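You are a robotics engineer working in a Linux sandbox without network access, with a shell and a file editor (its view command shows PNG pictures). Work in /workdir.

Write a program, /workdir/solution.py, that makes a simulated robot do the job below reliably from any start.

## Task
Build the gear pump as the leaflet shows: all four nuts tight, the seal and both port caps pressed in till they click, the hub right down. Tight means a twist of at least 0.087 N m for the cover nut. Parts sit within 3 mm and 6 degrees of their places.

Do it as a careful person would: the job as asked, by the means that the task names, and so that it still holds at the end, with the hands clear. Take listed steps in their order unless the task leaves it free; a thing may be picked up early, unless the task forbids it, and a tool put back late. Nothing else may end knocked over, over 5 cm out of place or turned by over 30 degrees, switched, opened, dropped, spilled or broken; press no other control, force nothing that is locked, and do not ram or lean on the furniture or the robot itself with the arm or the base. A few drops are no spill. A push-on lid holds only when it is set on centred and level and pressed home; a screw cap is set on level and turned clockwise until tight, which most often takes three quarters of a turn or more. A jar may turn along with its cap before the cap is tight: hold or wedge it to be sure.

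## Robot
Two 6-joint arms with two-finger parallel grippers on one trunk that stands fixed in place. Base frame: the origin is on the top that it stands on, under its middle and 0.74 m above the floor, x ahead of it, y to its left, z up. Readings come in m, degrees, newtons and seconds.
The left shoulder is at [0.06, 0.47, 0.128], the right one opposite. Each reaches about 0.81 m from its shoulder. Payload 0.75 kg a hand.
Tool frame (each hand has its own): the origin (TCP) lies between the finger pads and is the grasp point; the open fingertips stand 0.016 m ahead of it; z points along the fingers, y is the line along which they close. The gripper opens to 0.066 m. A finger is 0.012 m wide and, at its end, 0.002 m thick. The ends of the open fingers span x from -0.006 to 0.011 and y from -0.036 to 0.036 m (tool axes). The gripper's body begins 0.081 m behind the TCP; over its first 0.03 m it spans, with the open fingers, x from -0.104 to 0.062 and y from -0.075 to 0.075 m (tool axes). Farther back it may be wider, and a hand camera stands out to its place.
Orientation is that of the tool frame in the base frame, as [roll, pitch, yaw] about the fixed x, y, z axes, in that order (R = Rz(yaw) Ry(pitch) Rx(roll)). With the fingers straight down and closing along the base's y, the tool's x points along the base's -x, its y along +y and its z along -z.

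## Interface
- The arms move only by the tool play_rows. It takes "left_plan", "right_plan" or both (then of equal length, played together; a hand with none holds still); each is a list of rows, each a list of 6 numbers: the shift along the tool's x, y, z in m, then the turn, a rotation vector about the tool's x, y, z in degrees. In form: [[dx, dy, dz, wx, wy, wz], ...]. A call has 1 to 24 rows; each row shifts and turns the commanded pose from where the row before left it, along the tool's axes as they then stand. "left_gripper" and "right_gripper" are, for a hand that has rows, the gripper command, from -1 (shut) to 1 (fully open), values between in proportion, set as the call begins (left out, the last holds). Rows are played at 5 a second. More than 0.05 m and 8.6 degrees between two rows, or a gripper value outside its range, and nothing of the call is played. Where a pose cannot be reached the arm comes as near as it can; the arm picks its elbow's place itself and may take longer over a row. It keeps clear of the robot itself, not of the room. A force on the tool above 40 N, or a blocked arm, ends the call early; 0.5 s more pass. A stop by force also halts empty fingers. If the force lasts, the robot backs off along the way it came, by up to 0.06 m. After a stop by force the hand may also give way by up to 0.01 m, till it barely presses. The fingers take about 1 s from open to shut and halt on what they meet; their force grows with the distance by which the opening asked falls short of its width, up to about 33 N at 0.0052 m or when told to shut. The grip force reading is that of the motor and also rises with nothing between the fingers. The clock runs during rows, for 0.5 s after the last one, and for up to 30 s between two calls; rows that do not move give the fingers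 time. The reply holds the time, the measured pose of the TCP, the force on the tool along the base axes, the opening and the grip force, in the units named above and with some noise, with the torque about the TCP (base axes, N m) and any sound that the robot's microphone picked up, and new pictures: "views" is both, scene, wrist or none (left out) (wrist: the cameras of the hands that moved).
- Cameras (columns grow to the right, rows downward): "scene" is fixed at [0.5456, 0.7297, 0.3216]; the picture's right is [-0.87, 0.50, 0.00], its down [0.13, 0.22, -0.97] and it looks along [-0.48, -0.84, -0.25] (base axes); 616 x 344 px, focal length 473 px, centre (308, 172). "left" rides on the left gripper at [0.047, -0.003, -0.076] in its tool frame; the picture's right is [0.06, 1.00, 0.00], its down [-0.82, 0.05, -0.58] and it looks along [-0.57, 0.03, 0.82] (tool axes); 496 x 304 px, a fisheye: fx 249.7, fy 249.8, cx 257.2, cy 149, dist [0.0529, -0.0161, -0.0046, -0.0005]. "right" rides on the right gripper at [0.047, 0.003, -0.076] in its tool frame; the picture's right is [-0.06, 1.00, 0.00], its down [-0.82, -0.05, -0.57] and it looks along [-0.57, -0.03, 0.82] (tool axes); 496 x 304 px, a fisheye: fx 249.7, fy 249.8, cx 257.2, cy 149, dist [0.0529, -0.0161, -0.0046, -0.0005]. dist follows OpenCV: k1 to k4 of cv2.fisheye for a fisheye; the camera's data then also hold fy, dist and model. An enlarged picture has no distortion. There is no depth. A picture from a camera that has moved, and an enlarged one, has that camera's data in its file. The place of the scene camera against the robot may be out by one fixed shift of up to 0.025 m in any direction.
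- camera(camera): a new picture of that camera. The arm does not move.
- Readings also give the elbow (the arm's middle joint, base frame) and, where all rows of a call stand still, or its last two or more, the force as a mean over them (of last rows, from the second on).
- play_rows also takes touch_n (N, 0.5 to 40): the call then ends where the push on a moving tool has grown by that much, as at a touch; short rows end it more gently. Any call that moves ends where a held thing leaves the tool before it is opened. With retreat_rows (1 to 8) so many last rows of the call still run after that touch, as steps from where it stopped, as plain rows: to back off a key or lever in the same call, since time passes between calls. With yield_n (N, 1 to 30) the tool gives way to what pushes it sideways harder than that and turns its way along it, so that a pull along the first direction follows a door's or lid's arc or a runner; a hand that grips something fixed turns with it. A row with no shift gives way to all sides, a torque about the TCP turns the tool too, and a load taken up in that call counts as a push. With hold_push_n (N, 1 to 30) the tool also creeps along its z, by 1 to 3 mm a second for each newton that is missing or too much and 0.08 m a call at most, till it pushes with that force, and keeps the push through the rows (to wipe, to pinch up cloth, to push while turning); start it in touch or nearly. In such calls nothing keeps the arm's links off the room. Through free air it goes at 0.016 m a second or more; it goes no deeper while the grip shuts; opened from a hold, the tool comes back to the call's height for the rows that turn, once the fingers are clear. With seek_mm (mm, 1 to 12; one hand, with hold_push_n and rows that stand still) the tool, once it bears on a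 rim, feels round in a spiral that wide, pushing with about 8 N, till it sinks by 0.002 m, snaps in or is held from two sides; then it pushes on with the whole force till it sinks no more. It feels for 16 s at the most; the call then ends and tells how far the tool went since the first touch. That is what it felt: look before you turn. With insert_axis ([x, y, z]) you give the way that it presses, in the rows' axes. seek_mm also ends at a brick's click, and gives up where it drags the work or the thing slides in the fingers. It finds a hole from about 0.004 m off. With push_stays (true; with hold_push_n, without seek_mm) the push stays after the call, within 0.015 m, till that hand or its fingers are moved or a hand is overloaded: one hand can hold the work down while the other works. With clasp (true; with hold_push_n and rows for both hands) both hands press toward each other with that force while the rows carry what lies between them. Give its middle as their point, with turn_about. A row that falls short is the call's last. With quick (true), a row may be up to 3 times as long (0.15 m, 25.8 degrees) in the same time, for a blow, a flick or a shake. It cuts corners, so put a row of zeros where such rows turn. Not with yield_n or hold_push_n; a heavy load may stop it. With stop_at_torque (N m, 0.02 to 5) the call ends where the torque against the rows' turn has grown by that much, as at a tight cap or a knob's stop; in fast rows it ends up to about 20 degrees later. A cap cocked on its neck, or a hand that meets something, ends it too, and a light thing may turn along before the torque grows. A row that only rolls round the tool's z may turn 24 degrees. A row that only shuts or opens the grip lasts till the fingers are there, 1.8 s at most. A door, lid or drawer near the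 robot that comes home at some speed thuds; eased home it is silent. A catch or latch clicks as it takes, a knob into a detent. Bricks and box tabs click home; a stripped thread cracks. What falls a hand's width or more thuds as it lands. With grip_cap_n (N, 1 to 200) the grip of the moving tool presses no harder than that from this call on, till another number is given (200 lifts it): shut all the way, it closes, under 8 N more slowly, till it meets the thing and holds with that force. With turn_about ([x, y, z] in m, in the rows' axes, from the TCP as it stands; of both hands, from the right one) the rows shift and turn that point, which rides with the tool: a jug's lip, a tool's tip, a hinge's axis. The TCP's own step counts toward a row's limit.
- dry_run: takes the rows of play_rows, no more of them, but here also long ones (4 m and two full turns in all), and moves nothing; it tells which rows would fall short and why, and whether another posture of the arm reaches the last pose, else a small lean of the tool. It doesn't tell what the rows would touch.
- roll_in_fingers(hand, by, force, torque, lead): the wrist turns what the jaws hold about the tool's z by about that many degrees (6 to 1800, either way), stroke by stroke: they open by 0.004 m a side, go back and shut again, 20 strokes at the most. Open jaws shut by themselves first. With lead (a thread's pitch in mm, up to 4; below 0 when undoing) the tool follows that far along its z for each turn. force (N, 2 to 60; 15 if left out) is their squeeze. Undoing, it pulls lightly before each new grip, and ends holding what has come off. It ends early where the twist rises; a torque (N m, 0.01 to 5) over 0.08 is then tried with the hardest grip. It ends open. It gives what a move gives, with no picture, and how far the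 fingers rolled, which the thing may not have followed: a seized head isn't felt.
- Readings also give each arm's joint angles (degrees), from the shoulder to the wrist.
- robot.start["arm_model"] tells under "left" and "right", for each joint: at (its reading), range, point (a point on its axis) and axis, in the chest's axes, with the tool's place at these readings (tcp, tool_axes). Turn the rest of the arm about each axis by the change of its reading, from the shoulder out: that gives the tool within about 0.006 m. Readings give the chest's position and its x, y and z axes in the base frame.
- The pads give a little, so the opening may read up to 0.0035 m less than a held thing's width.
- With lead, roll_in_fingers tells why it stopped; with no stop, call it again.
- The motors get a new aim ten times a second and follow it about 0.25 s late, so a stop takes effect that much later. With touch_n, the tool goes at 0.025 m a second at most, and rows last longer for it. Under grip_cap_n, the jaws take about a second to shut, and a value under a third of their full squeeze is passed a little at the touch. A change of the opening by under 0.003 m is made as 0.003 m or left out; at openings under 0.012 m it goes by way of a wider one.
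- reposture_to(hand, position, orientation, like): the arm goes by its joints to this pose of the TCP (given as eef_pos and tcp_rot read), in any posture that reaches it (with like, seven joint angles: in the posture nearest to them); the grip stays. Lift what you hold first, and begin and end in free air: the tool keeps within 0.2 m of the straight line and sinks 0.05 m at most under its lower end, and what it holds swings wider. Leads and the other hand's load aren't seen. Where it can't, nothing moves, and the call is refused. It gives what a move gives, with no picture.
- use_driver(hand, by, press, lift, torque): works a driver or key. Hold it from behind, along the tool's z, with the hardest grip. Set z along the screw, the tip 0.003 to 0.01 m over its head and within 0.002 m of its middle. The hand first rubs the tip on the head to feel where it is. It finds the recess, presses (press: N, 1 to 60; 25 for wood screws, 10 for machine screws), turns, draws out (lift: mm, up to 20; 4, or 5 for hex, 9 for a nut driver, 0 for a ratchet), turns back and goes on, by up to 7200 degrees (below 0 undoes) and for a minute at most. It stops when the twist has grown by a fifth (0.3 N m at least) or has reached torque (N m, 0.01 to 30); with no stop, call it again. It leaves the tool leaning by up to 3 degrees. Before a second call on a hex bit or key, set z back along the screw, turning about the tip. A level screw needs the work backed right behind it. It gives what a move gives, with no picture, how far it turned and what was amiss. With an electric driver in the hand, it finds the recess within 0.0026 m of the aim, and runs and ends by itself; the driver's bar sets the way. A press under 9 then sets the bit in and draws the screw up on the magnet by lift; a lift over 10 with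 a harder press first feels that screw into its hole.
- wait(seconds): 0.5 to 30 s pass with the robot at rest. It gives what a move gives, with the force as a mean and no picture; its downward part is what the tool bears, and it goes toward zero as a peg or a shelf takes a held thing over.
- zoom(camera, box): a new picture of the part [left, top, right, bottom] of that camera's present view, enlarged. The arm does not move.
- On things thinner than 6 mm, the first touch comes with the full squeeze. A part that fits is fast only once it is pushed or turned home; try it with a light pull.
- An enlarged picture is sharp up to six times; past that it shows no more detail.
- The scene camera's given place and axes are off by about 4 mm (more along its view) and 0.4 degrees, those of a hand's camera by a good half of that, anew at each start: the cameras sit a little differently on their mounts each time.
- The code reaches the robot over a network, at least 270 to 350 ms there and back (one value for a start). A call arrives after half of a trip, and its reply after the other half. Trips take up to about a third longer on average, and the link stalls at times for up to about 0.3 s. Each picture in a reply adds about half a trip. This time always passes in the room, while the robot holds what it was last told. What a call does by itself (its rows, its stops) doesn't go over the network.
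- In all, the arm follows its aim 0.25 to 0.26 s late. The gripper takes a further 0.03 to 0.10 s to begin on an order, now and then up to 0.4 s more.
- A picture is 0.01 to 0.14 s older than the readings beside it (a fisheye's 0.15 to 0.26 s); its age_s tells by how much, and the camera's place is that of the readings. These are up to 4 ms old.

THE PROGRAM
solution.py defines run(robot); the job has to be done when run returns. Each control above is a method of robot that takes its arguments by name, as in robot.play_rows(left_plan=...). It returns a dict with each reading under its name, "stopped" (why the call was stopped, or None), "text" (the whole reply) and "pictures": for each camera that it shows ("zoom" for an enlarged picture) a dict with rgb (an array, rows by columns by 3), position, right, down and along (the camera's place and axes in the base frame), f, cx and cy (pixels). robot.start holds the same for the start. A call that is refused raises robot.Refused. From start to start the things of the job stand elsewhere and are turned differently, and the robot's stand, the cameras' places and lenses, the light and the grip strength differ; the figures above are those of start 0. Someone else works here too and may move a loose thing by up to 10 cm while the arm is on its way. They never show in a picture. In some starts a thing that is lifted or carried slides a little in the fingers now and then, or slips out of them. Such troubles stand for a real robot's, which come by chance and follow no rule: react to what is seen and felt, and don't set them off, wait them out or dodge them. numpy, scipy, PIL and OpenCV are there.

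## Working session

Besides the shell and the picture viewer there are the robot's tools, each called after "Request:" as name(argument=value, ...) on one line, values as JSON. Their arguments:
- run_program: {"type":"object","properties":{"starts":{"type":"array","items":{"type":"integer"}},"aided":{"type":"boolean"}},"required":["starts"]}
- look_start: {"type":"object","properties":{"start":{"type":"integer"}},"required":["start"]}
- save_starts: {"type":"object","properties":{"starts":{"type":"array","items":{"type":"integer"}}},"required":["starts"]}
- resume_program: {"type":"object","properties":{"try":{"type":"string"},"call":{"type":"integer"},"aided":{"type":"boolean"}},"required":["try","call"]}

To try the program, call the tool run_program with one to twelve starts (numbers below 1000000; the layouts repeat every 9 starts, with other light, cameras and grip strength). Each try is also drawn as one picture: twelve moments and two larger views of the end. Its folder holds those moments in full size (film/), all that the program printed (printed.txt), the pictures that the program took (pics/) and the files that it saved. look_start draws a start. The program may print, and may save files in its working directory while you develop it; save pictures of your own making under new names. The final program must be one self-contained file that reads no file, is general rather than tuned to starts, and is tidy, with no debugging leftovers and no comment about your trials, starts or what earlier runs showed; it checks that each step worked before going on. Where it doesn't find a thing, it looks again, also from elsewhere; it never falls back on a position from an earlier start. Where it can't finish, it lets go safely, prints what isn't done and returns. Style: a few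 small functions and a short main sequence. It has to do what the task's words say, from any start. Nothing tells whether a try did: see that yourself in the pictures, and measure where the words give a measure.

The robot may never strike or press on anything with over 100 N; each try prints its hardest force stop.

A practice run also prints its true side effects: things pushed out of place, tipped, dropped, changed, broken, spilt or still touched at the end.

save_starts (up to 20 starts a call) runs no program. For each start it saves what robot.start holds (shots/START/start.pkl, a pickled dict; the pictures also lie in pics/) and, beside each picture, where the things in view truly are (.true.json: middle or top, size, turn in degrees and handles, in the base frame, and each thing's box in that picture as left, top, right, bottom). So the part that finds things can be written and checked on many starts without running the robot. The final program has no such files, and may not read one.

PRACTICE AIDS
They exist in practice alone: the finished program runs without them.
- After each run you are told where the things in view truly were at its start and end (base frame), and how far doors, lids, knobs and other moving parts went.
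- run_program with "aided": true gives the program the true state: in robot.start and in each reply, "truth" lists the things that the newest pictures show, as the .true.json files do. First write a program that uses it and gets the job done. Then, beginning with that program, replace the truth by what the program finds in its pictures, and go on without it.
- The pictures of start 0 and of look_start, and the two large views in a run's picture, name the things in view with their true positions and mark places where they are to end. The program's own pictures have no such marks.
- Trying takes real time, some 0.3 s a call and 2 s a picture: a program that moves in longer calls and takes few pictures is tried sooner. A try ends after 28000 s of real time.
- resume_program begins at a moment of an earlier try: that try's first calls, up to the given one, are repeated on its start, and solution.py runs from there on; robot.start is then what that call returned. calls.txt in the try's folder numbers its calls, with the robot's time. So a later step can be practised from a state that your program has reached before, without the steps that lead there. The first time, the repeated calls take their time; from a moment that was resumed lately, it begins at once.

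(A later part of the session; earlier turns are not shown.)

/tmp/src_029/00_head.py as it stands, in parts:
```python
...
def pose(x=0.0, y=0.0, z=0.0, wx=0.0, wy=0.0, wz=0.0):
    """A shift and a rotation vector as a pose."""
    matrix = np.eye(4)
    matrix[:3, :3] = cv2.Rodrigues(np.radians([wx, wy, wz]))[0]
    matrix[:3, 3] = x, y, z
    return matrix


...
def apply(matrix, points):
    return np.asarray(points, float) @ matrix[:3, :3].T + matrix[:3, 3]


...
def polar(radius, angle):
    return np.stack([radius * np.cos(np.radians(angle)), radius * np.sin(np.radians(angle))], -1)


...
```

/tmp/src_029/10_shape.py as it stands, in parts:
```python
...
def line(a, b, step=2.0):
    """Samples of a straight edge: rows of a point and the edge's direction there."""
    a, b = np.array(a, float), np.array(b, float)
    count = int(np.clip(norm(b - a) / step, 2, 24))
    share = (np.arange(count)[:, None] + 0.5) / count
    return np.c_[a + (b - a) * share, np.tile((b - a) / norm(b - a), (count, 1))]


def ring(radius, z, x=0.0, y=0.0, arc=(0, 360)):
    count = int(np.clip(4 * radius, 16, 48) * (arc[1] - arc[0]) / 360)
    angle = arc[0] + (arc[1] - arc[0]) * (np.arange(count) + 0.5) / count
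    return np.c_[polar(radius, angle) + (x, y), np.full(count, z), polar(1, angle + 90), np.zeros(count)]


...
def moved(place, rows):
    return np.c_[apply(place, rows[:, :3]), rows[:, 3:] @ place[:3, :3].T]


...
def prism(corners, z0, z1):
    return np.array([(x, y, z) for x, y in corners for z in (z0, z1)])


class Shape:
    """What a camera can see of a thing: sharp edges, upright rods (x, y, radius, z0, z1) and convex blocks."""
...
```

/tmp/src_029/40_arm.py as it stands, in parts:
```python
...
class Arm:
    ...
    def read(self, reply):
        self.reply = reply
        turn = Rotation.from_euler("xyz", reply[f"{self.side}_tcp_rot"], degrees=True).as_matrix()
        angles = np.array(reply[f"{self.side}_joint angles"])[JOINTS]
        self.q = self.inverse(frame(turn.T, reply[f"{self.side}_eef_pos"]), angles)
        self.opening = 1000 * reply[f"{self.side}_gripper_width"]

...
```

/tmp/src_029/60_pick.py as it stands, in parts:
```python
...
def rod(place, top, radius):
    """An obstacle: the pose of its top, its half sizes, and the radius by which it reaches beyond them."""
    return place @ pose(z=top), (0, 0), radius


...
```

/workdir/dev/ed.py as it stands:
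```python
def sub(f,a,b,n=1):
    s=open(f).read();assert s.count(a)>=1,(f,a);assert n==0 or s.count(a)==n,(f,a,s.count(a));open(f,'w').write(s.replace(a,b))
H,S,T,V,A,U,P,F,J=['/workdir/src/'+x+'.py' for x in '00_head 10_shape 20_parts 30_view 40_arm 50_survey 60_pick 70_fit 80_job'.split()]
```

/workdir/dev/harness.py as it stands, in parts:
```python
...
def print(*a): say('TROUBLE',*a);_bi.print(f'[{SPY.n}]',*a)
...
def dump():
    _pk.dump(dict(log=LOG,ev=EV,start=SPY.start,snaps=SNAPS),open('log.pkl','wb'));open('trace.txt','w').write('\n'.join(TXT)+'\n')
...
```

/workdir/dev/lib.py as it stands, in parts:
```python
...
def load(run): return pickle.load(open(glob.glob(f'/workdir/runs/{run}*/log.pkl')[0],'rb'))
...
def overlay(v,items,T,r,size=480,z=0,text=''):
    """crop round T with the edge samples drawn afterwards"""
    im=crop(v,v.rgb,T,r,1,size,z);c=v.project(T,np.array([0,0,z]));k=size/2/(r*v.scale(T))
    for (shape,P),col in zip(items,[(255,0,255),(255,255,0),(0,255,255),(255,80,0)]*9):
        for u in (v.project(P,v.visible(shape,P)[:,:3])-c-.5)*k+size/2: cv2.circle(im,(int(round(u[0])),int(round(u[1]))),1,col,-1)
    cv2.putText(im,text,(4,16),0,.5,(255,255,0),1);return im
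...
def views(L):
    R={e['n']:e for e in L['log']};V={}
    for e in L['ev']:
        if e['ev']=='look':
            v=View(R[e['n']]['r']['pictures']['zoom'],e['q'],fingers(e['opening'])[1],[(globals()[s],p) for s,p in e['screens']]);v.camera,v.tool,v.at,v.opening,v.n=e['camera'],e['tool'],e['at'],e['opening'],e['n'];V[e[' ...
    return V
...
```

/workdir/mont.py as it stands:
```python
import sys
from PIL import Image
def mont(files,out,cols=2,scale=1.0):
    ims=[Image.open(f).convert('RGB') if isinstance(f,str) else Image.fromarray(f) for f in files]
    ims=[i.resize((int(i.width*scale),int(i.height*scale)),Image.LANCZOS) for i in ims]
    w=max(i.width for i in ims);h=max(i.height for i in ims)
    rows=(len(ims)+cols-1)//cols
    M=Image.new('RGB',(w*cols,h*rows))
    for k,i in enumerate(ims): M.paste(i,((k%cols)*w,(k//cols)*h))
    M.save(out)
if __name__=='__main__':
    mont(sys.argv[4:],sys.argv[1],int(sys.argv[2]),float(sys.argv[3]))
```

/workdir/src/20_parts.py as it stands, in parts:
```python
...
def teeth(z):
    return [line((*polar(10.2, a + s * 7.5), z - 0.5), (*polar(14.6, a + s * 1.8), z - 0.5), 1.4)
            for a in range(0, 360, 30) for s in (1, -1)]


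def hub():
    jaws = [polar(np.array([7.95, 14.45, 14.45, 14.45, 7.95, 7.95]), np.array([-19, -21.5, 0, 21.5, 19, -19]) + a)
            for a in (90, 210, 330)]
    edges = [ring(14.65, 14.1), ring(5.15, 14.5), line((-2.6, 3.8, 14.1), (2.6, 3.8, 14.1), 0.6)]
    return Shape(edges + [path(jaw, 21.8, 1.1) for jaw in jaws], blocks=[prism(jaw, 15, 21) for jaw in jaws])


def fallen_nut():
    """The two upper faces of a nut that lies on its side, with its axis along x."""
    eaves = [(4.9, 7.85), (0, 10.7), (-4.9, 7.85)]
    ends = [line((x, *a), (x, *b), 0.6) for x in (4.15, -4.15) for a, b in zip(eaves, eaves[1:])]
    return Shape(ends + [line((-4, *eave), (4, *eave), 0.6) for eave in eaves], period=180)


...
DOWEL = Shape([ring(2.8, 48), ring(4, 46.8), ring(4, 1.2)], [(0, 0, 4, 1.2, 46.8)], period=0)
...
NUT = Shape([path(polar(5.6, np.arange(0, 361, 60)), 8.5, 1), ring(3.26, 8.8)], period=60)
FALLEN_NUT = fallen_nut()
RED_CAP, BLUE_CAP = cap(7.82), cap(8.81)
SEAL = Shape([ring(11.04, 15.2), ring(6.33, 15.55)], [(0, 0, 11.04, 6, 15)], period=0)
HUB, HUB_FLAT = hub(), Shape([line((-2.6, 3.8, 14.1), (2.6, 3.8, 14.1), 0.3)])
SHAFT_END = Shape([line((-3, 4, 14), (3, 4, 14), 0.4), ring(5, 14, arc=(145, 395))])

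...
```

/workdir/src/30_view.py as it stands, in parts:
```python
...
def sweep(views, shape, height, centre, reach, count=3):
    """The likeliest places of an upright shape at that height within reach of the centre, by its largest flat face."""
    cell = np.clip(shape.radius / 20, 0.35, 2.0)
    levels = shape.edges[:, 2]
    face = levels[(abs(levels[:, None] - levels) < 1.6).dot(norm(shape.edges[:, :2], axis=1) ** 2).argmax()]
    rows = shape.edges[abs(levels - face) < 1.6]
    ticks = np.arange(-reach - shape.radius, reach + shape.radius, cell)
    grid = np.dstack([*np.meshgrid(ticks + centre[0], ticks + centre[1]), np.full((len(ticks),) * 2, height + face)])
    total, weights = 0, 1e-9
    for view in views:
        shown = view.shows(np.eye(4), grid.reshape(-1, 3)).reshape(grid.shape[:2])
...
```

Request:
run_program(starts=[0,1,2,4,5,6,7,8], aided=true)

```text
start 0: the program ran to its end; ended at 273 s after 139 calls; force stops 0; side effects: gear red on the floor; picture: runs/030_start0/film.png
truly, at the start (base frame, m): drive gear middle [0.069, -0.275, 0.045], turned 90.0 degrees; idler gear middle [0.069, -0.21, 0.027], turned 90.0 degrees; dowel pin middle [0.02, -0.242, 0.028], turned 90.0 degrees; wear plate middle [0.17, -0.299, 0.018], turned 90.0 degrees; dowel pin middle [0.02, -0.178, 0.028], turned 90.0 degrees; wear plate middle [0.175, -0.166, 0.018], turned 93.0 degrees; thick washer middle [0.123, 0.171, 0.018], turned 90.0 degrees; thick washer middle [0.123, 0.217, 0.018], turned 90.0 degrees; thick washer middle [0.123, 0.263, 0.018], turned 90.0 degrees; thick washer middle [0.123, 0.309, 0.018], turned 90.0 degrees; gear case middle [0.265, -0.132, 0.01], turned 88.0 degrees; front cover middle [0.063, 0.146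, 0.01], turned 99.0 degrees; coupling hub middle [0.055, 0.271, 0.011], turned 113.0 degrees; cover nut middle [0.158, 0.177, 0.013], turned 84.0 degrees; cover nut middle [0.18, 0.223, 0.013], turned 81.0 degrees; cover nut middle [0.155, 0.273, 0.013], turned 91.0 degrees
truly, at the end (base frame, m): drive gear middle [0.082, -0.25, 0.029], turned 163.0 degrees; idler gear middle [0.113, -0.065, 0.015], turned 66.0 degrees; dowel pin middle [0.189, -0.075, 0.024], turned 92.0 degrees; wear plate middle [0.17, -0.299, 0.018], turned 90.0 degrees; dowel pin middle [0.133, -0.134, 0.016], turned 87.0 degrees; wear plate middle [0.175, -0.166, 0.018], turned 93.0 degrees; thick washer middle [0.123, 0.171, 0.018], turned 90.0 degrees; thick washer middle [0.123, 0.217, 0.018], turned 90.0 degrees; thick washer middle [0.123, 0.263, 0.018], turned 90.0 degrees; thick washer middle [0.123, 0.309, 0.018], turned 90.0 degrees; gear case middle [0.265, -0.132, 0.01], turned 88.0 degrees; front cover middle [0.063, 0.146, 0.01], turned 99.0 degrees; coupling hub middle [0.055, 0.271, 0.011], turned 113.0 degrees; cover nut middle [0.158, 0.177, 0.013], turned 84.0 degrees; cover nut middle [0.18, 0.223, 0.013], turned 81.0 degrees; cover nut middle [0.155, 0.273, 0.013], turned 91.0 degrees
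calls 139 clock 272.6 real 292

start 1: the program ran to its end; ended at 297 s after 151 calls; force stops 0; side effects: none; picture: runs/030_start1/film.png
truly, at the start (base frame, m): drive gear middle [0.069, -0.275, 0.045], turned 90.0 degrees; idler gear middle [0.069, -0.21, 0.027], turned 90.0 degrees; dowel pin middle [0.02, -0.242, 0.028], turned 90.0 degrees; wear plate middle [0.174, -0.298, 0.018], turned 89.0 degrees; dowel pin middle [0.02, -0.178, 0.028], turned 90.0 degrees; wear plate middle [0.169, -0.169, 0.018], turned 88.0 degrees; thick washer middle [0.123, 0.171, 0.018], turned 90.0 degrees; thick washer middle [0.123, 0.217, 0.018], turned 90.0 degrees; thick washer middle [0.123, 0.263, 0.018], turned 90.0 degrees; thick washer middle [0.123, 0.309, 0.018], turned 90.0 degrees; gear case middle [0.29, -0.146, 0.01], turned 102.0 degrees; front cover middle [-0.026, 0.144, 0.01], turned 88.0 degrees; coupling hub middle [0.079, 0.271, 0.011], turned 116.0 degrees; cover nut middle [0.139, 0.173, 0.013], turned 98.0 degrees; cover nut middle [0.167, 0.217, 0.021], turned 90.0 degrees; cover nut middle [0.158, 0.243, 0.013], turned 88.0 degrees
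truly, at the end (base frame, m): drive gear middle [0.049, -0.259, 0.029], turned 78.0 degrees; idler gear middle [0.121, -0.236, 0.018], turned 20.0 degrees; wear plate middle [0.174, -0.298, 0.018], turned 89.0 degrees; dowel pin middle [0.191, -0.081, 0.004], turned -106.0 degrees; wear plate middle [0.169, -0.169, 0.018], turned 88.0 degrees; thick washer middle [0.123, 0.171, 0.018], turned 90.0 degrees; thick washer middle [0.123, 0.217, 0.018], turned 90.0 degrees; thick washer middle [0.123, 0.263, 0.018], turned 90.0 degrees; thick washer middle [0.123, 0.309, 0.018], turned 90.0 degrees; gear case middle [0.29, -0.146, 0.01], turned 102.0 degrees; front cover middle [-0.026, 0.144, 0.01], turned 88.0 degrees; coupling hub middle [0.079, 0.271, 0.011], turned 116.0 degrees; cover nut middle [0.139, 0.173, 0.013], turned 98.0 degrees; cover nut middle [0.167, 0.217, 0.021], turned 90.0 degrees; cover nut middle [0.158, 0.243, 0.013], turned 88.0 degrees; cover nut middle [0.159, 0.27, 0.013], turned 100.0 degrees
calls 151 clock 296.1 real 337

start 2: the program ran to its end; ended at 319 s after 156 calls; force stops 0; side effects: none; picture: runs/030_start2/film.png
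truly, at the start (base frame, m): drive gear middle [0.069, -0.275, 0.045], turned 90.0 degrees; idler gear middle [0.069, -0.21, 0.027], turned 90.0 degrees; dowel pin middle [0.02, -0.242, 0.028], turned 90.0 degrees; wear plate middle [0.17, -0.299, 0.018], turned 90.0 degrees; wear plate middle [0.164, -0.168, 0.018], turned 85.0 degrees; thick washer middle [0.123, 0.171, 0.018], turned 90.0 degrees; thick washer middle [0.123, 0.217, 0.018], turned 90.0 degrees; thick washer middle [0.123, 0.263, 0.018], turned 90.0 degrees; thick washer middle [0.123, 0.309, 0.018], turned 90.0 degrees; gear case middle [0.267, -0.21, 0.01], turned 97.0 degrees; front cover middle [-0.014, 0.212, 0.01], turned 118.0 degrees; coupling hub middle [0.074, 0.294, 0.011], turned 80.0 degrees; cover nut middle [0.177, 0.192, 0.013], turned 92.0 degrees; cover nut middle [0.157, 0.235, 0.013], turned 83.0 degrees; cover nut middle [0.171, 0.281, 0.013], turned 104.0 degrees; cover nut middle [0.182, 0.308, 0.013], turned 89.0 degrees
truly, at the end (base frame, m): drive gear middle [0.119, -0.216, 0.013], turned 129.0 degrees; idler gear middle [0.114, -0.123, 0.018], turned -101.0 degrees; dowel pin middle [0.101, -0.224, 0.004], turned 0.0 degrees; wear plate middle [0.17, -0.299, 0.018], turned 90.0 degrees; dowel pin middle [0.198, -0.081, 0.004], turned 156.0 degrees; wear plate middle [0.164, -0.168, 0.018], turned 85.0 degrees; thick washer middle [0.123, 0.171, 0.018], turned 90.0 degrees; thick washer middle [0.123, 0.217, 0.018], turned 90.0 degrees; thick washer middle [0.123, 0.263, 0.018], turned 90.0 degrees; thick washer middle [0.123, 0.309, 0.018], turned 90.0 degrees; gear case middle [0.267, -0.21, 0.01], turned 97.0 degrees; front cover middle [-0.014, 0.212, 0.01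], turned 118.0 degrees; coupling hub middle [0.074, 0.294, 0.011], turned 80.0 degrees; cover nut middle [0.177, 0.192, 0.013], turned 92.0 degrees; cover nut middle [0.157, 0.235, 0.013], turned 83.0 degrees; cover nut middle [0.171, 0.281, 0.013], turned 104.0 degrees
calls 156 clock 317.9 real 324

start 4: the program ran to its end; ended at 291 s after 140 calls; force stops 0; side effects: none; picture: runs/030_start4/film.png
truly, at the start (base frame, m): idler gear middle [0.069, -0.21, 0.027], turned 90.0 degrees; dowel pin middle [0.02, -0.242, 0.028], turned 90.0 degrees; wear plate middle [0.169, -0.305, 0.018], turned 87.0 degrees; dowel pin middle [0.02, -0.178, 0.028], turned 90.0 degrees; wear plate middle [0.17, -0.171, 0.018], turned 90.0 degrees; thick washer middle [0.123, 0.171, 0.018], turned 90.0 degrees; thick washer middle [0.123, 0.217, 0.018], turned 90.0 degrees; thick washer middle [0.123, 0.263, 0.018], turned 90.0 degrees; thick washer middle [0.123, 0.309, 0.018], turned 90.0 degrees; gear case middle [0.269, -0.094, 0.01], turned 111.0 degrees; front cover middle [0.002, 0.153, 0.01], turned 67.0 degrees; coupling hub middle [0.033, 0.282, 0.011], turned 89.0 degrees; cover nut middle [0.167, 0.171, 0.021], turned 90.0 degrees; cover nut middle [0.181, 0.23, 0.013], turned 84.0 degrees; cover nut middle [0.175, 0.277, 0.013], turned 70.0 degrees; cover nut middle [0.167, 0.309, 0.021], turned 90.0 degrees
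truly, at the end (base frame, m): drive gear middle [0.102, -0.271, 0.021], turned 92.0 degrees; idler gear middle [0.118, -0.195, 0.015], turned 166.0 degrees; dowel pin middle [0.183, -0.071, 0.004], turned -103.0 degrees; wear plate middle [0.169, -0.305, 0.018], turned 86.0 degrees; dowel pin middle [0.136, -0.058, 0.024], turned 92.0 degrees; wear plate middle [0.17, -0.171, 0.018], turned 90.0 degrees; thick washer middle [0.123, 0.171, 0.018], turned 90.0 degrees; thick washer middle [0.123, 0.217, 0.018], turned 90.0 degrees; thick washer middle [0.123, 0.263, 0.018], turned 90.0 degrees; thick washer middle [0.123, 0.309, 0.018], turned 90.0 degrees; gear case middle [0.269, -0.094, 0.01], turned 111.0 degrees; front cover middle [0.002, 0.153, 0.01], turned 67.0 degrees; coupling hub middle [0.033, 0.282, 0.011], turned 89.0 degrees; cover nut middle [0.167, 0.171, 0.021], turned 90.0 degrees; cover nut middle [0.181, 0.23, 0.013], turned 84.0 degrees; cover nut middle [0.175, 0.277, 0.013], turned 70.0 degrees
calls 140 clock 289.8 real 330

start 5: the program ran to its end; ended at 270 s after 139 calls; force stops 0; side effects: none; picture: runs/030_start5/film.png
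truly, at the start (base frame, m): drive gear middle [0.069, -0.275, 0.045], turned 90.0 degrees; idler gear middle [0.069, -0.21, 0.027], turned 90.0 degrees; dowel pin middle [0.02, -0.242, 0.028], turned 90.0 degrees; wear plate middle [0.17, -0.299, 0.018], turned 90.0 degrees; dowel pin middle [0.02, -0.178, 0.028], turned 90.0 degrees; wear plate middle [0.179, -0.17, 0.018], turned 92.0 degrees; thick washer middle [0.123, 0.171, 0.018], turned 90.0 degrees; thick washer middle [0.123, 0.217, 0.018], turned 90.0 degrees; thick washer middle [0.123, 0.263, 0.018], turned 90.0 degrees; thick washer middle [0.123, 0.309, 0.018], turned 90.0 degrees; gear case middle [0.274, -0.197, 0.01], turned 96.0 degrees; front cover middle [0.012, 0.148, 0.01], turned 69.0 degrees; coupling hub middle [0.001, 0.334, 0.011], turned 100.0 degrees; cover nut middle [0.158, 0.178, 0.013], turned 104.0 degrees; cover nut middle [0.172, 0.23, 0.013], turned 78.0 degrees; cover nut middle [0.158, 0.259, 0.013], turned 84.0 degrees
truly, at the end (base frame, m): drive gear middle [0.119, -0.211, 0.015], turned -176.0 degrees; idler gear middle [0.077, -0.226, 0.039], turned 95.0 degrees; dowel pin middle [0.181, -0.097, 0.004], turned 94.0 degrees; wear plate middle [0.17, -0.299, 0.018], turned 90.0 degrees; dowel pin middle [0.067, -0.178, 0.04], turned 93.0 degrees; wear plate middle [0.179, -0.17, 0.018], turned 92.0 degrees; thick washer middle [0.123, 0.171, 0.018], turned 90.0 degrees; thick washer middle [0.123, 0.217, 0.018], turned 90.0 degrees; thick washer middle [0.123, 0.263, 0.018], turned 90.0 degrees; thick washer middle [0.123, 0.309, 0.018], turned 90.0 degrees; gear case middle [0.274, -0.197, 0.01], turned 96.0 degrees; front cover middle [0.012, 0.148, 0.01],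 turned 69.0 degrees; coupling hub middle [0.001, 0.334, 0.011], turned 100.0 degrees; cover nut middle [0.158, 0.178, 0.013], turned 104.0 degrees; cover nut middle [0.172, 0.23, 0.013], turned 78.0 degrees; cover nut middle [0.158, 0.259, 0.013], turned 84.0 degrees
calls 139 clock 269.8 real 311

start 6: the program ran to its end; ended at 299 s after 144 calls; force stops 0; side effects: none; picture: runs/030_start6/film.png
truly, at the start (base frame, m): drive gear middle [0.069, -0.275, 0.045], turned 90.0 degrees; idler gear middle [0.069, -0.21, 0.027], turned 90.0 degrees; dowel pin middle [0.02, -0.242, 0.028], turned 90.0 degrees; wear plate middle [0.176, -0.303, 0.018], turned 96.0 degrees; dowel pin middle [0.02, -0.178, 0.028], turned 90.0 degrees; wear plate middle [0.17, -0.171, 0.018], turned 90.0 degrees; thick washer middle [0.123, 0.171, 0.018], turned 90.0 degrees; thick washer middle [0.123, 0.217, 0.018], turned 90.0 degrees; thick washer middle [0.123, 0.263, 0.018], turned 90.0 degrees; thick washer middle [0.123, 0.309, 0.018], turned 90.0 degrees; gear case middle [0.297, -0.101, 0.01], turned 95.0 degrees; front cover middle [0.057, 0.164, 0.01], turned 92.0 degrees; cover nut middle [0.167, 0.171, 0.021], turned 90.0 degrees; cover nut middle [0.16, 0.231, 0.013], turned 98.0 degrees; cover nut middle [0.181, 0.283, 0.013], turned 95.0 degrees; cover nut middle [0.153, 0.295, 0.013], turned 90.0 degrees
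truly, at the end (base frame, m): drive gear middle [0.116, -0.263, 0.013], turned -2.0 degrees; idler gear middle [0.122, -0.165, 0.023], turned 92.0 degrees; dowel pin middle [0.165, -0.046, 0.004], turned 149.0 degrees; wear plate middle [0.176, -0.303, 0.018], turned 95.0 degrees; dowel pin middle [0.105, -0.059, 0.004], turned 88.0 degrees; wear plate middle [0.17, -0.171, 0.018], turned 90.0 degrees; thick washer middle [0.123, 0.171, 0.018], turned 90.0 degrees; thick washer middle [0.123, 0.217, 0.018], turned 90.0 degrees; thick washer middle [0.123, 0.263, 0.018], turned 90.0 degrees; thick washer middle [0.123, 0.309, 0.018], turned 90.0 degrees; gear case middle [0.297, -0.101, 0.01], turned 95.0 degrees; front cover middle [0.057, 0.164, 0.01], turned 92.0 degrees; coupling hub middle [-0.006, 0.323, 0.011], turned 129.0 degrees; cover nut middle [0.167, 0.171, 0.021], turned 90.0 degrees; cover nut middle [0.16, 0.231, 0.013], turned 98.0 degrees; cover nut middle [0.181, 0.283, 0.013], turned 95.0 degrees
calls 144 clock 298.3 real 304

start 7: the program ran to its end; ended at 277 s after 140 calls; force stops 0; side effects: none; picture: runs/030_start7/film.png
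truly, at the start (base frame, m): drive gear middle [0.069, -0.275, 0.045], turned 90.0 degrees; idler gear middle [0.069, -0.21, 0.027], turned 90.0 degrees; dowel pin middle [0.02, -0.242, 0.028], turned 90.0 degrees; wear plate middle [0.162, -0.295, 0.018], turned 92.0 degrees; dowel pin middle [0.02, -0.178, 0.028], turned 90.0 degrees; wear plate middle [0.17, -0.171, 0.018], turned 90.0 degrees; thick washer middle [0.123, 0.171, 0.018], turned 90.0 degrees; thick washer middle [0.123, 0.217, 0.018], turned 90.0 degrees; thick washer middle [0.123, 0.263, 0.018], turned 90.0 degrees; thick washer middle [0.123, 0.309, 0.018], turned 90.0 degrees; gear case middle [0.257, -0.138, 0.01], turned 75.0 degrees; front cover middle [-0.006, 0.215, 0.01], turned 106.0 degrees; coupling hub middle [0.074, 0.269, 0.011], turned 90.0 degrees; cover nut middle [0.175, 0.184, 0.013], turned 105.0 degrees; cover nut middle [0.154, 0.213, 0.013], turned 88.0 degrees; cover nut middle [0.178, 0.241, 0.013], turned 91.0 degrees
truly, at the end (base frame, m): drive gear middle [0.113, -0.225, 0.013], turned -177.0 degrees; idler gear middle [0.191, -0.101, 0.015], turned 146.0 degrees; dowel pin middle [0.07, -0.242, 0.04], turned 88.0 degrees; wear plate middle [0.162, -0.298, 0.018], turned 92.0 degrees; dowel pin middle [0.132, -0.054, 0.004], turned -89.0 degrees; wear plate middle [0.17, -0.169, 0.018], turned 88.0 degrees; thick washer middle [0.123, 0.171, 0.018], turned 90.0 degrees; thick washer middle [0.123, 0.217, 0.018], turned 90.0 degrees; thick washer middle [0.123, 0.263, 0.018], turned 90.0 degrees; thick washer middle [0.123, 0.309, 0.018], turned 90.0 degrees; gear case middle [0.257, -0.138, 0.01], turned 75.0 degrees; front cover middle [-0.006, 0.215,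 0.01], turned 106.0 degrees; coupling hub middle [0.074, 0.269, 0.011], turned 90.0 degrees; cover nut middle [0.175, 0.184, 0.013], turned 105.0 degrees; cover nut middle [0.154, 0.213, 0.013], turned 88.0 degrees; cover nut middle [0.178, 0.241, 0.013], turned 91.0 degrees
calls 140 clock 275.9 real 289

start 8: the program ran to its end; ended at 276 s after 144 calls; force stops 0; side effects: none; picture: runs/030_start8/film.png
truly, at the start (base frame, m): drive gear middle [0.069, -0.275, 0.045], turned 90.0 degrees; idler gear middle [0.069, -0.21, 0.027], turned 90.0 degrees; dowel pin middle [0.02, -0.242, 0.028], turned 90.0 degrees; wear plate middle [0.17, -0.299, 0.018], turned 90.0 degrees; dowel pin middle [0.02, -0.178, 0.028], turned 90.0 degrees; wear plate middle [0.167, -0.169, 0.018], turned 92.0 degrees; thick washer middle [0.123, 0.171, 0.018], turned 90.0 degrees; thick washer middle [0.123, 0.217, 0.018], turned 90.0 degrees; thick washer middle [0.123, 0.263, 0.018], turned 90.0 degrees; thick washer middle [0.123, 0.309, 0.018], turned 90.0 degrees; gear case middle [0.26, -0.227, 0.01], turned 63.0 degrees; front cover middle [0.014, 0.181, 0.01], turned 92.0 degrees; coupling hub middle [0.066, 0.318, 0.011], turned 60.0 degrees; cover nut middle [0.167, 0.171, 0.021], turned 90.0 degrees; cover nut middle [0.169, 0.233, 0.013], turned 88.0 degrees; cover nut middle [0.172, 0.277, 0.013], turned 92.0 degrees
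truly, at the end (base frame, m): drive gear middle [0.118, -0.15, 0.015], turned 12.0 degrees; idler gear middle [0.151, -0.173, 0.035], turned 129.0 degrees; dowel pin middle [0.111, -0.247, 0.013], turned 41.0 degrees; wear plate middle [0.17, -0.299, 0.018], turned 90.0 degrees; dowel pin middle [0.039, -0.179, 0.04], turned 89.0 degrees; wear plate middle [0.168, -0.167, 0.018], turned 93.0 degrees; thick washer middle [0.123, 0.171, 0.018], turned 90.0 degrees; thick washer middle [0.123, 0.217, 0.018], turned 90.0 degrees; thick washer middle [0.123, 0.263, 0.018], turned 90.0 degrees; thick washer middle [0.123, 0.309, 0.018], turned 90.0 degrees; gear case middle [0.26, -0.227, 0.01], turned 63.0 degrees; front cover middle [0.014, 0.181, 0.01], turned 92.0 degrees; coupling hub middle [0.066, 0.318, 0.011], turned 60.0 degrees; cover nut middle [0.167, 0.171, 0.021], turned 90.0 degrees; cover nut middle [0.169, 0.233, 0.013], turned 88.0 degrees; cover nut middle [0.172, 0.277, 0.013], turned 92.0 degrees
calls 144 clock 275.1 real 315
```

```bash
cd /workdir && for d in runs/030_*; do echo $d; grep "^TRUE" $d/trace.txt | python3 -c "
import sys
for l in sys.stdin:
    x=eval(l[5:])
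    if 'case' not in x['name']: print('   ',x['name'],[round(c*1000) for c in x['centre']],x['yaw'],x['tilt'],end=';')
print()"; done; cd dev; cat > t55.py <<'E'
from lib import *
ims=[]
for d in sorted(glob.glob('/workdir/runs/030_*')):
    L=load(d.split('/')[-1]);n=max(L['snaps']);V=views(L);k=min(x for x in V if x>n);v=V[k]
    ims.append(overlay(v,[],pose(125,-160),150,500,0,d[-6:]))
mont(ims,'/tmp/a.png',4)
E
python3 t55.py
```

```text
runs/030_start0
    drive gear [82, -250, 29] 163.0 102;    idler gear [113, -65, 15] 66.0 90;    dowel pin [189, -75, 24] 92.0 0;    dowel pin [133, -134, 16] 87.0 56;
runs/030_start1
    drive gear [49, -259, 29] 78.0 102;    idler gear [121, -236, 18] 20.0 69;    dowel pin [111, -251, 4] -153.0 90;    dowel pin [191, -81, 4] -106.0 90;
runs/030_start2
    drive gear [119, -216, 13] 129.0 102;    idler gear [114, -123, 18] -101.0 127;    dowel pin [101, -224, 4] 0.0 90;    dowel pin [198, -81, 4] 156.0 90;
runs/030_start4
    drive gear [102, -271, 21] 92.0 77;    idler gear [118, -195, 15] 166.0 90;    dowel pin [183, -71, 4] -103.0 90;    dowel pin [136, -58, 24] 92.0 0;
runs/030_start5
    drive gear [119, -211, 15] -176.0 90;    idler gear [77, -226, 39] 95.0 0;    dowel pin [181, -97, 4] 94.0 90;    dowel pin [67, -178, 40] 93.0 0;
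runs/030_start6
    drive gear [116, -263, 13] -2.0 102;    idler gear [122, -165, 23] 92.0 0;    dowel pin [165, -46, 4] 149.0 90;    dowel pin [105, -59, 4] 88.0 90;
runs/030_start7
    drive gear [113, -225, 13] -177.0 102;    idler gear [191, -101, 15] 146.0 90;    dowel pin [70, -242, 40] 88.0 0;    dowel pin [132, -54, 4] -89.0 90;
runs/030_start8
    drive gear [118, -150, 15] 12.0 90;    idler gear [151, -173, 35] 129.0 90;    dowel pin [111, -247, 13] 41.0 114;    dowel pin [39, -179, 40] 89.0 0;
```

View /tmp/a.png

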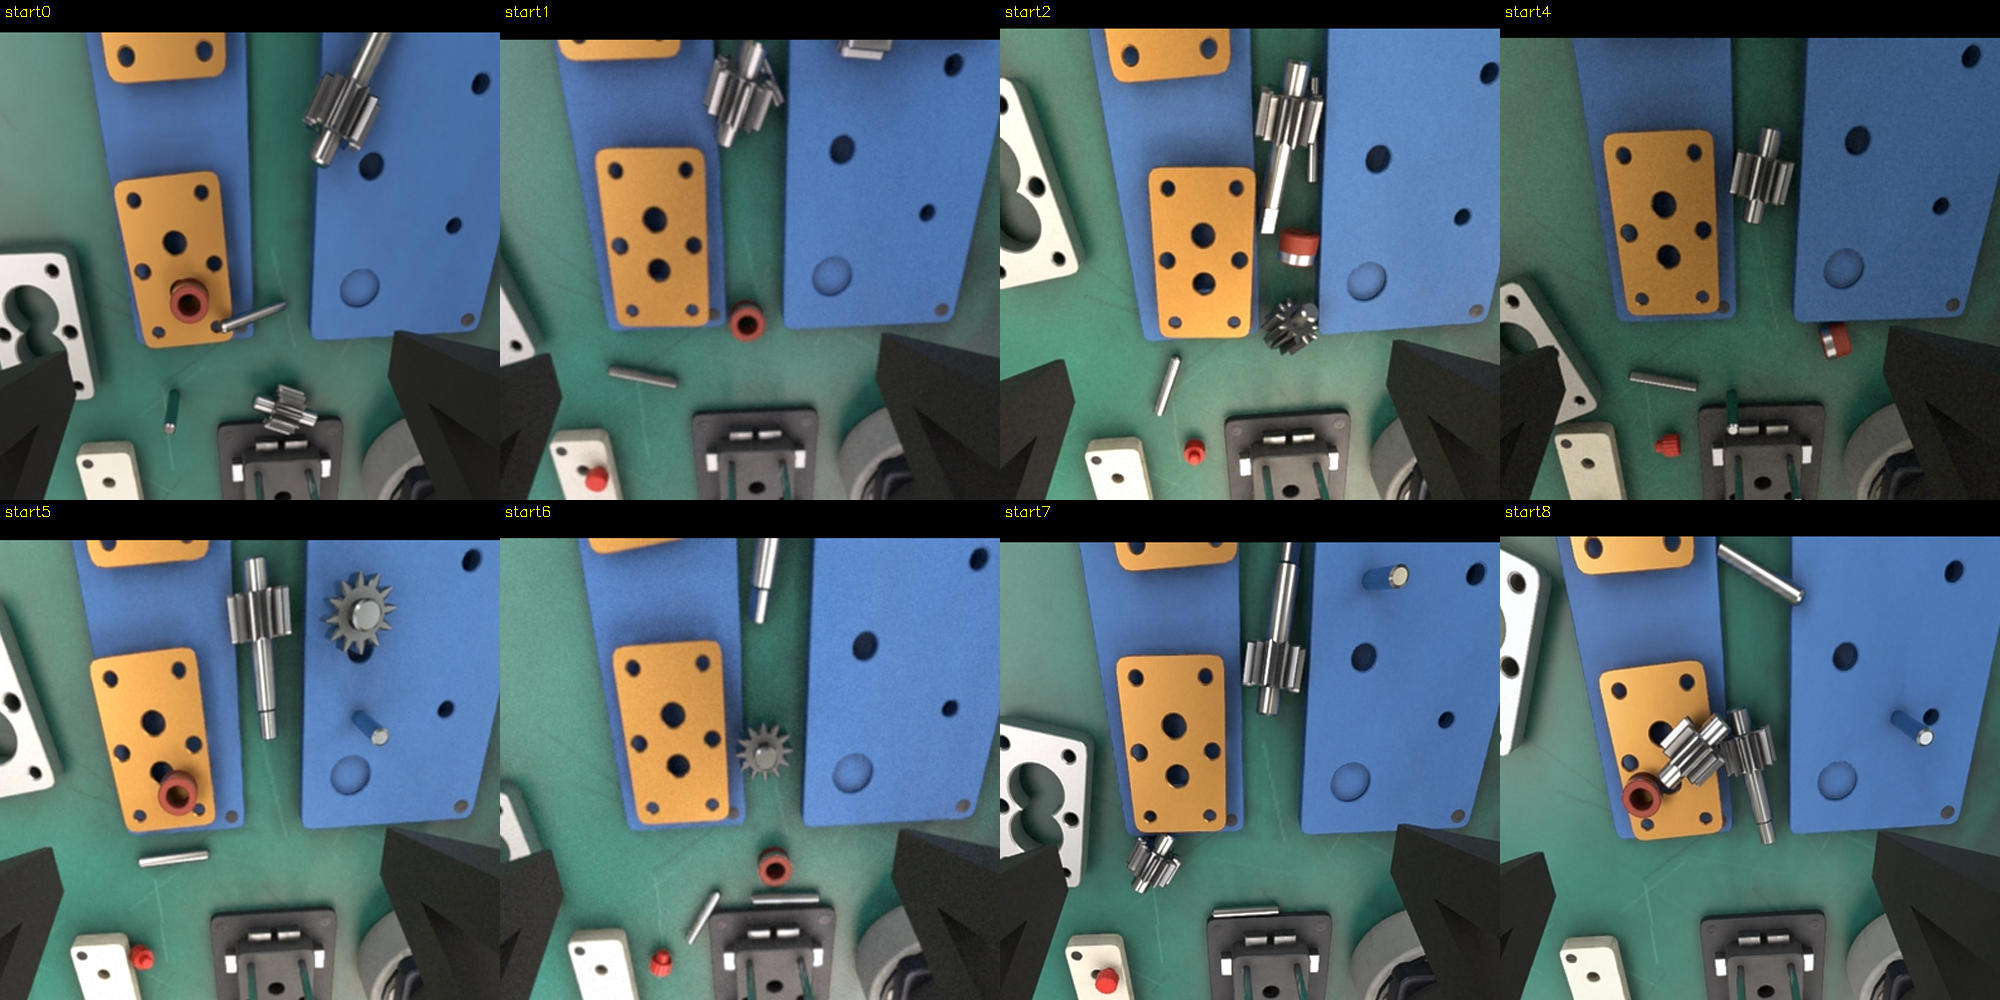

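```bash
cd /workdir/dev && python3 - <<'E'
from ed import *
s=open(S).read()
s=s.rstrip('\n')+'''


class Lying(Shape):
    """A shape on its side: its top points along x, and the given height of it lies over the origin."""

    def __init__(self, upright, radius, middle, roll=0):
        self.upright, self.inside = upright, pose(-middle, 0, radius, wy=90) @ pose(wz=roll)
        super().__init__([self.samples((0, 0, 1000))])

    def samples(self, eye):
        return moved(self.inside, self.upright.samples(apply(inv(self.inside), eye)))


'''
open(S,'w').write(s)
sub(T,'''def hub():
''','''def whole_gear(*shaft):
    """A gear as it shows from the side, with these stretches (radius, z0, z1) of its upper shaft."""
    tips = [line((*polar(14.7, a), 13.5), (*polar(14.7, a), 33.5), 3) for a in range(0, 360, 30)]
    blocks = [prism(polar(np.array([9.5, 14.4, 9.5]), np.array([-8, 0, 8]) + a), 14, 33) for a in range(0, 360, 30)]
    rods = [(0, 0, *stretch) for stretch in [(6, 1.1, 13), *shaft]]
    rings = [ring(rod[2], z) for rod in rods for z in rod[3:]]
    return Shape(teeth(34) + teeth(14) + tips + rings, rods, blocks + [prism(polar(9.5, np.arange(0, 360, 30)), 14, 33)])


def hub():
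''')
sub(T,'''FALLEN_NUT = fallen_nut()
''','''FALLEN_NUT = fallen_nut()
FALLEN_DOWEL = Lying(Shape([DOWEL.edges, ring(2.8, 0)], DOWEL.rods), 4, 41)
FALLEN_IDLER = Lying(whole_gear((6, 34, 44.9)), 14.5, 41, 15)
FALLEN_DRIVE = Lying(whole_gear((6, 34, 66.3), (5, 67, 80.3)), 14.5, 54, 15)
''')
sub(V,"cell = np.clip(shape.radius / 20, 0.35, 2.0)","cell = np.clip(min(shape.radius / 20, shape.edges[:, 1].max() / 4), 0.35, 2.0)")
E
cat > t56.py <<'E'
from lib import *
SH={'dowel pin':(FALLEN_DOWEL,24),'idler gear':(FALLEN_IDLER,23),'drive gear':(FALLEN_DRIVE,40.5)}
D=[]
for d in sorted(glob.glob('/workdir/runs/030_*')):
    L=load(d.split('/')[-1]);n=max(L['snaps']);V=views(L);T=open(d+'/trace.txt').read().split('\n');cur=None
    job=pickle.loads(pickle.dumps(None))
    for l in T:
        if l.startswith('TRUE'): cur=eval(l[5:])
        elif cur and ' look f' in l and cur['name'] in SH:
            v=V[int(l.split()[0])];D.append((d[-1],v,cur))
pickle.dump([(a,dict(rgb=v.rgb,f=v.focal,cx=v.centre[0]+.5,cy=v.centre[1]+.5),v.q,v.camera,v.tool,v.n,c) for a,v,c in D],open('/tmp/fallen.pkl','wb'))
print(len(D),D[0][2])
ims=[overlay(v,[],pose(*np.array(c['centre'])*1000),55,250,0,f"{a} {v.n} {c['yaw']:.0f} {c['tilt']}") for a,v,c in D]
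mont(ims[:48],'/tmp/a.png',8)
E
python3 t56.py; python3 - <<'E'
import pickle
L=pickle.load(open('/workdir/runs/030_start0/log.pkl','rb'))
print(set(x['name'] for e in L['log'] if 'r' in e for x in e['r'].get('truth',[])))
E
```

```text
63 {'name': 'drive gear', 'centre': [0.082, -0.25, 0.029], 'size': [0.03, 0.03, 0.081], 'yaw': 163.0, 'tilt': 102, 'foot_top_z': [0.0, 0.059]}
{'thick washer', 'dowel pin', 'drive gear', 'wear plate', 'coupling hub', 'gear case', 'idler gear', 'front cover', 'cover nut'}
```

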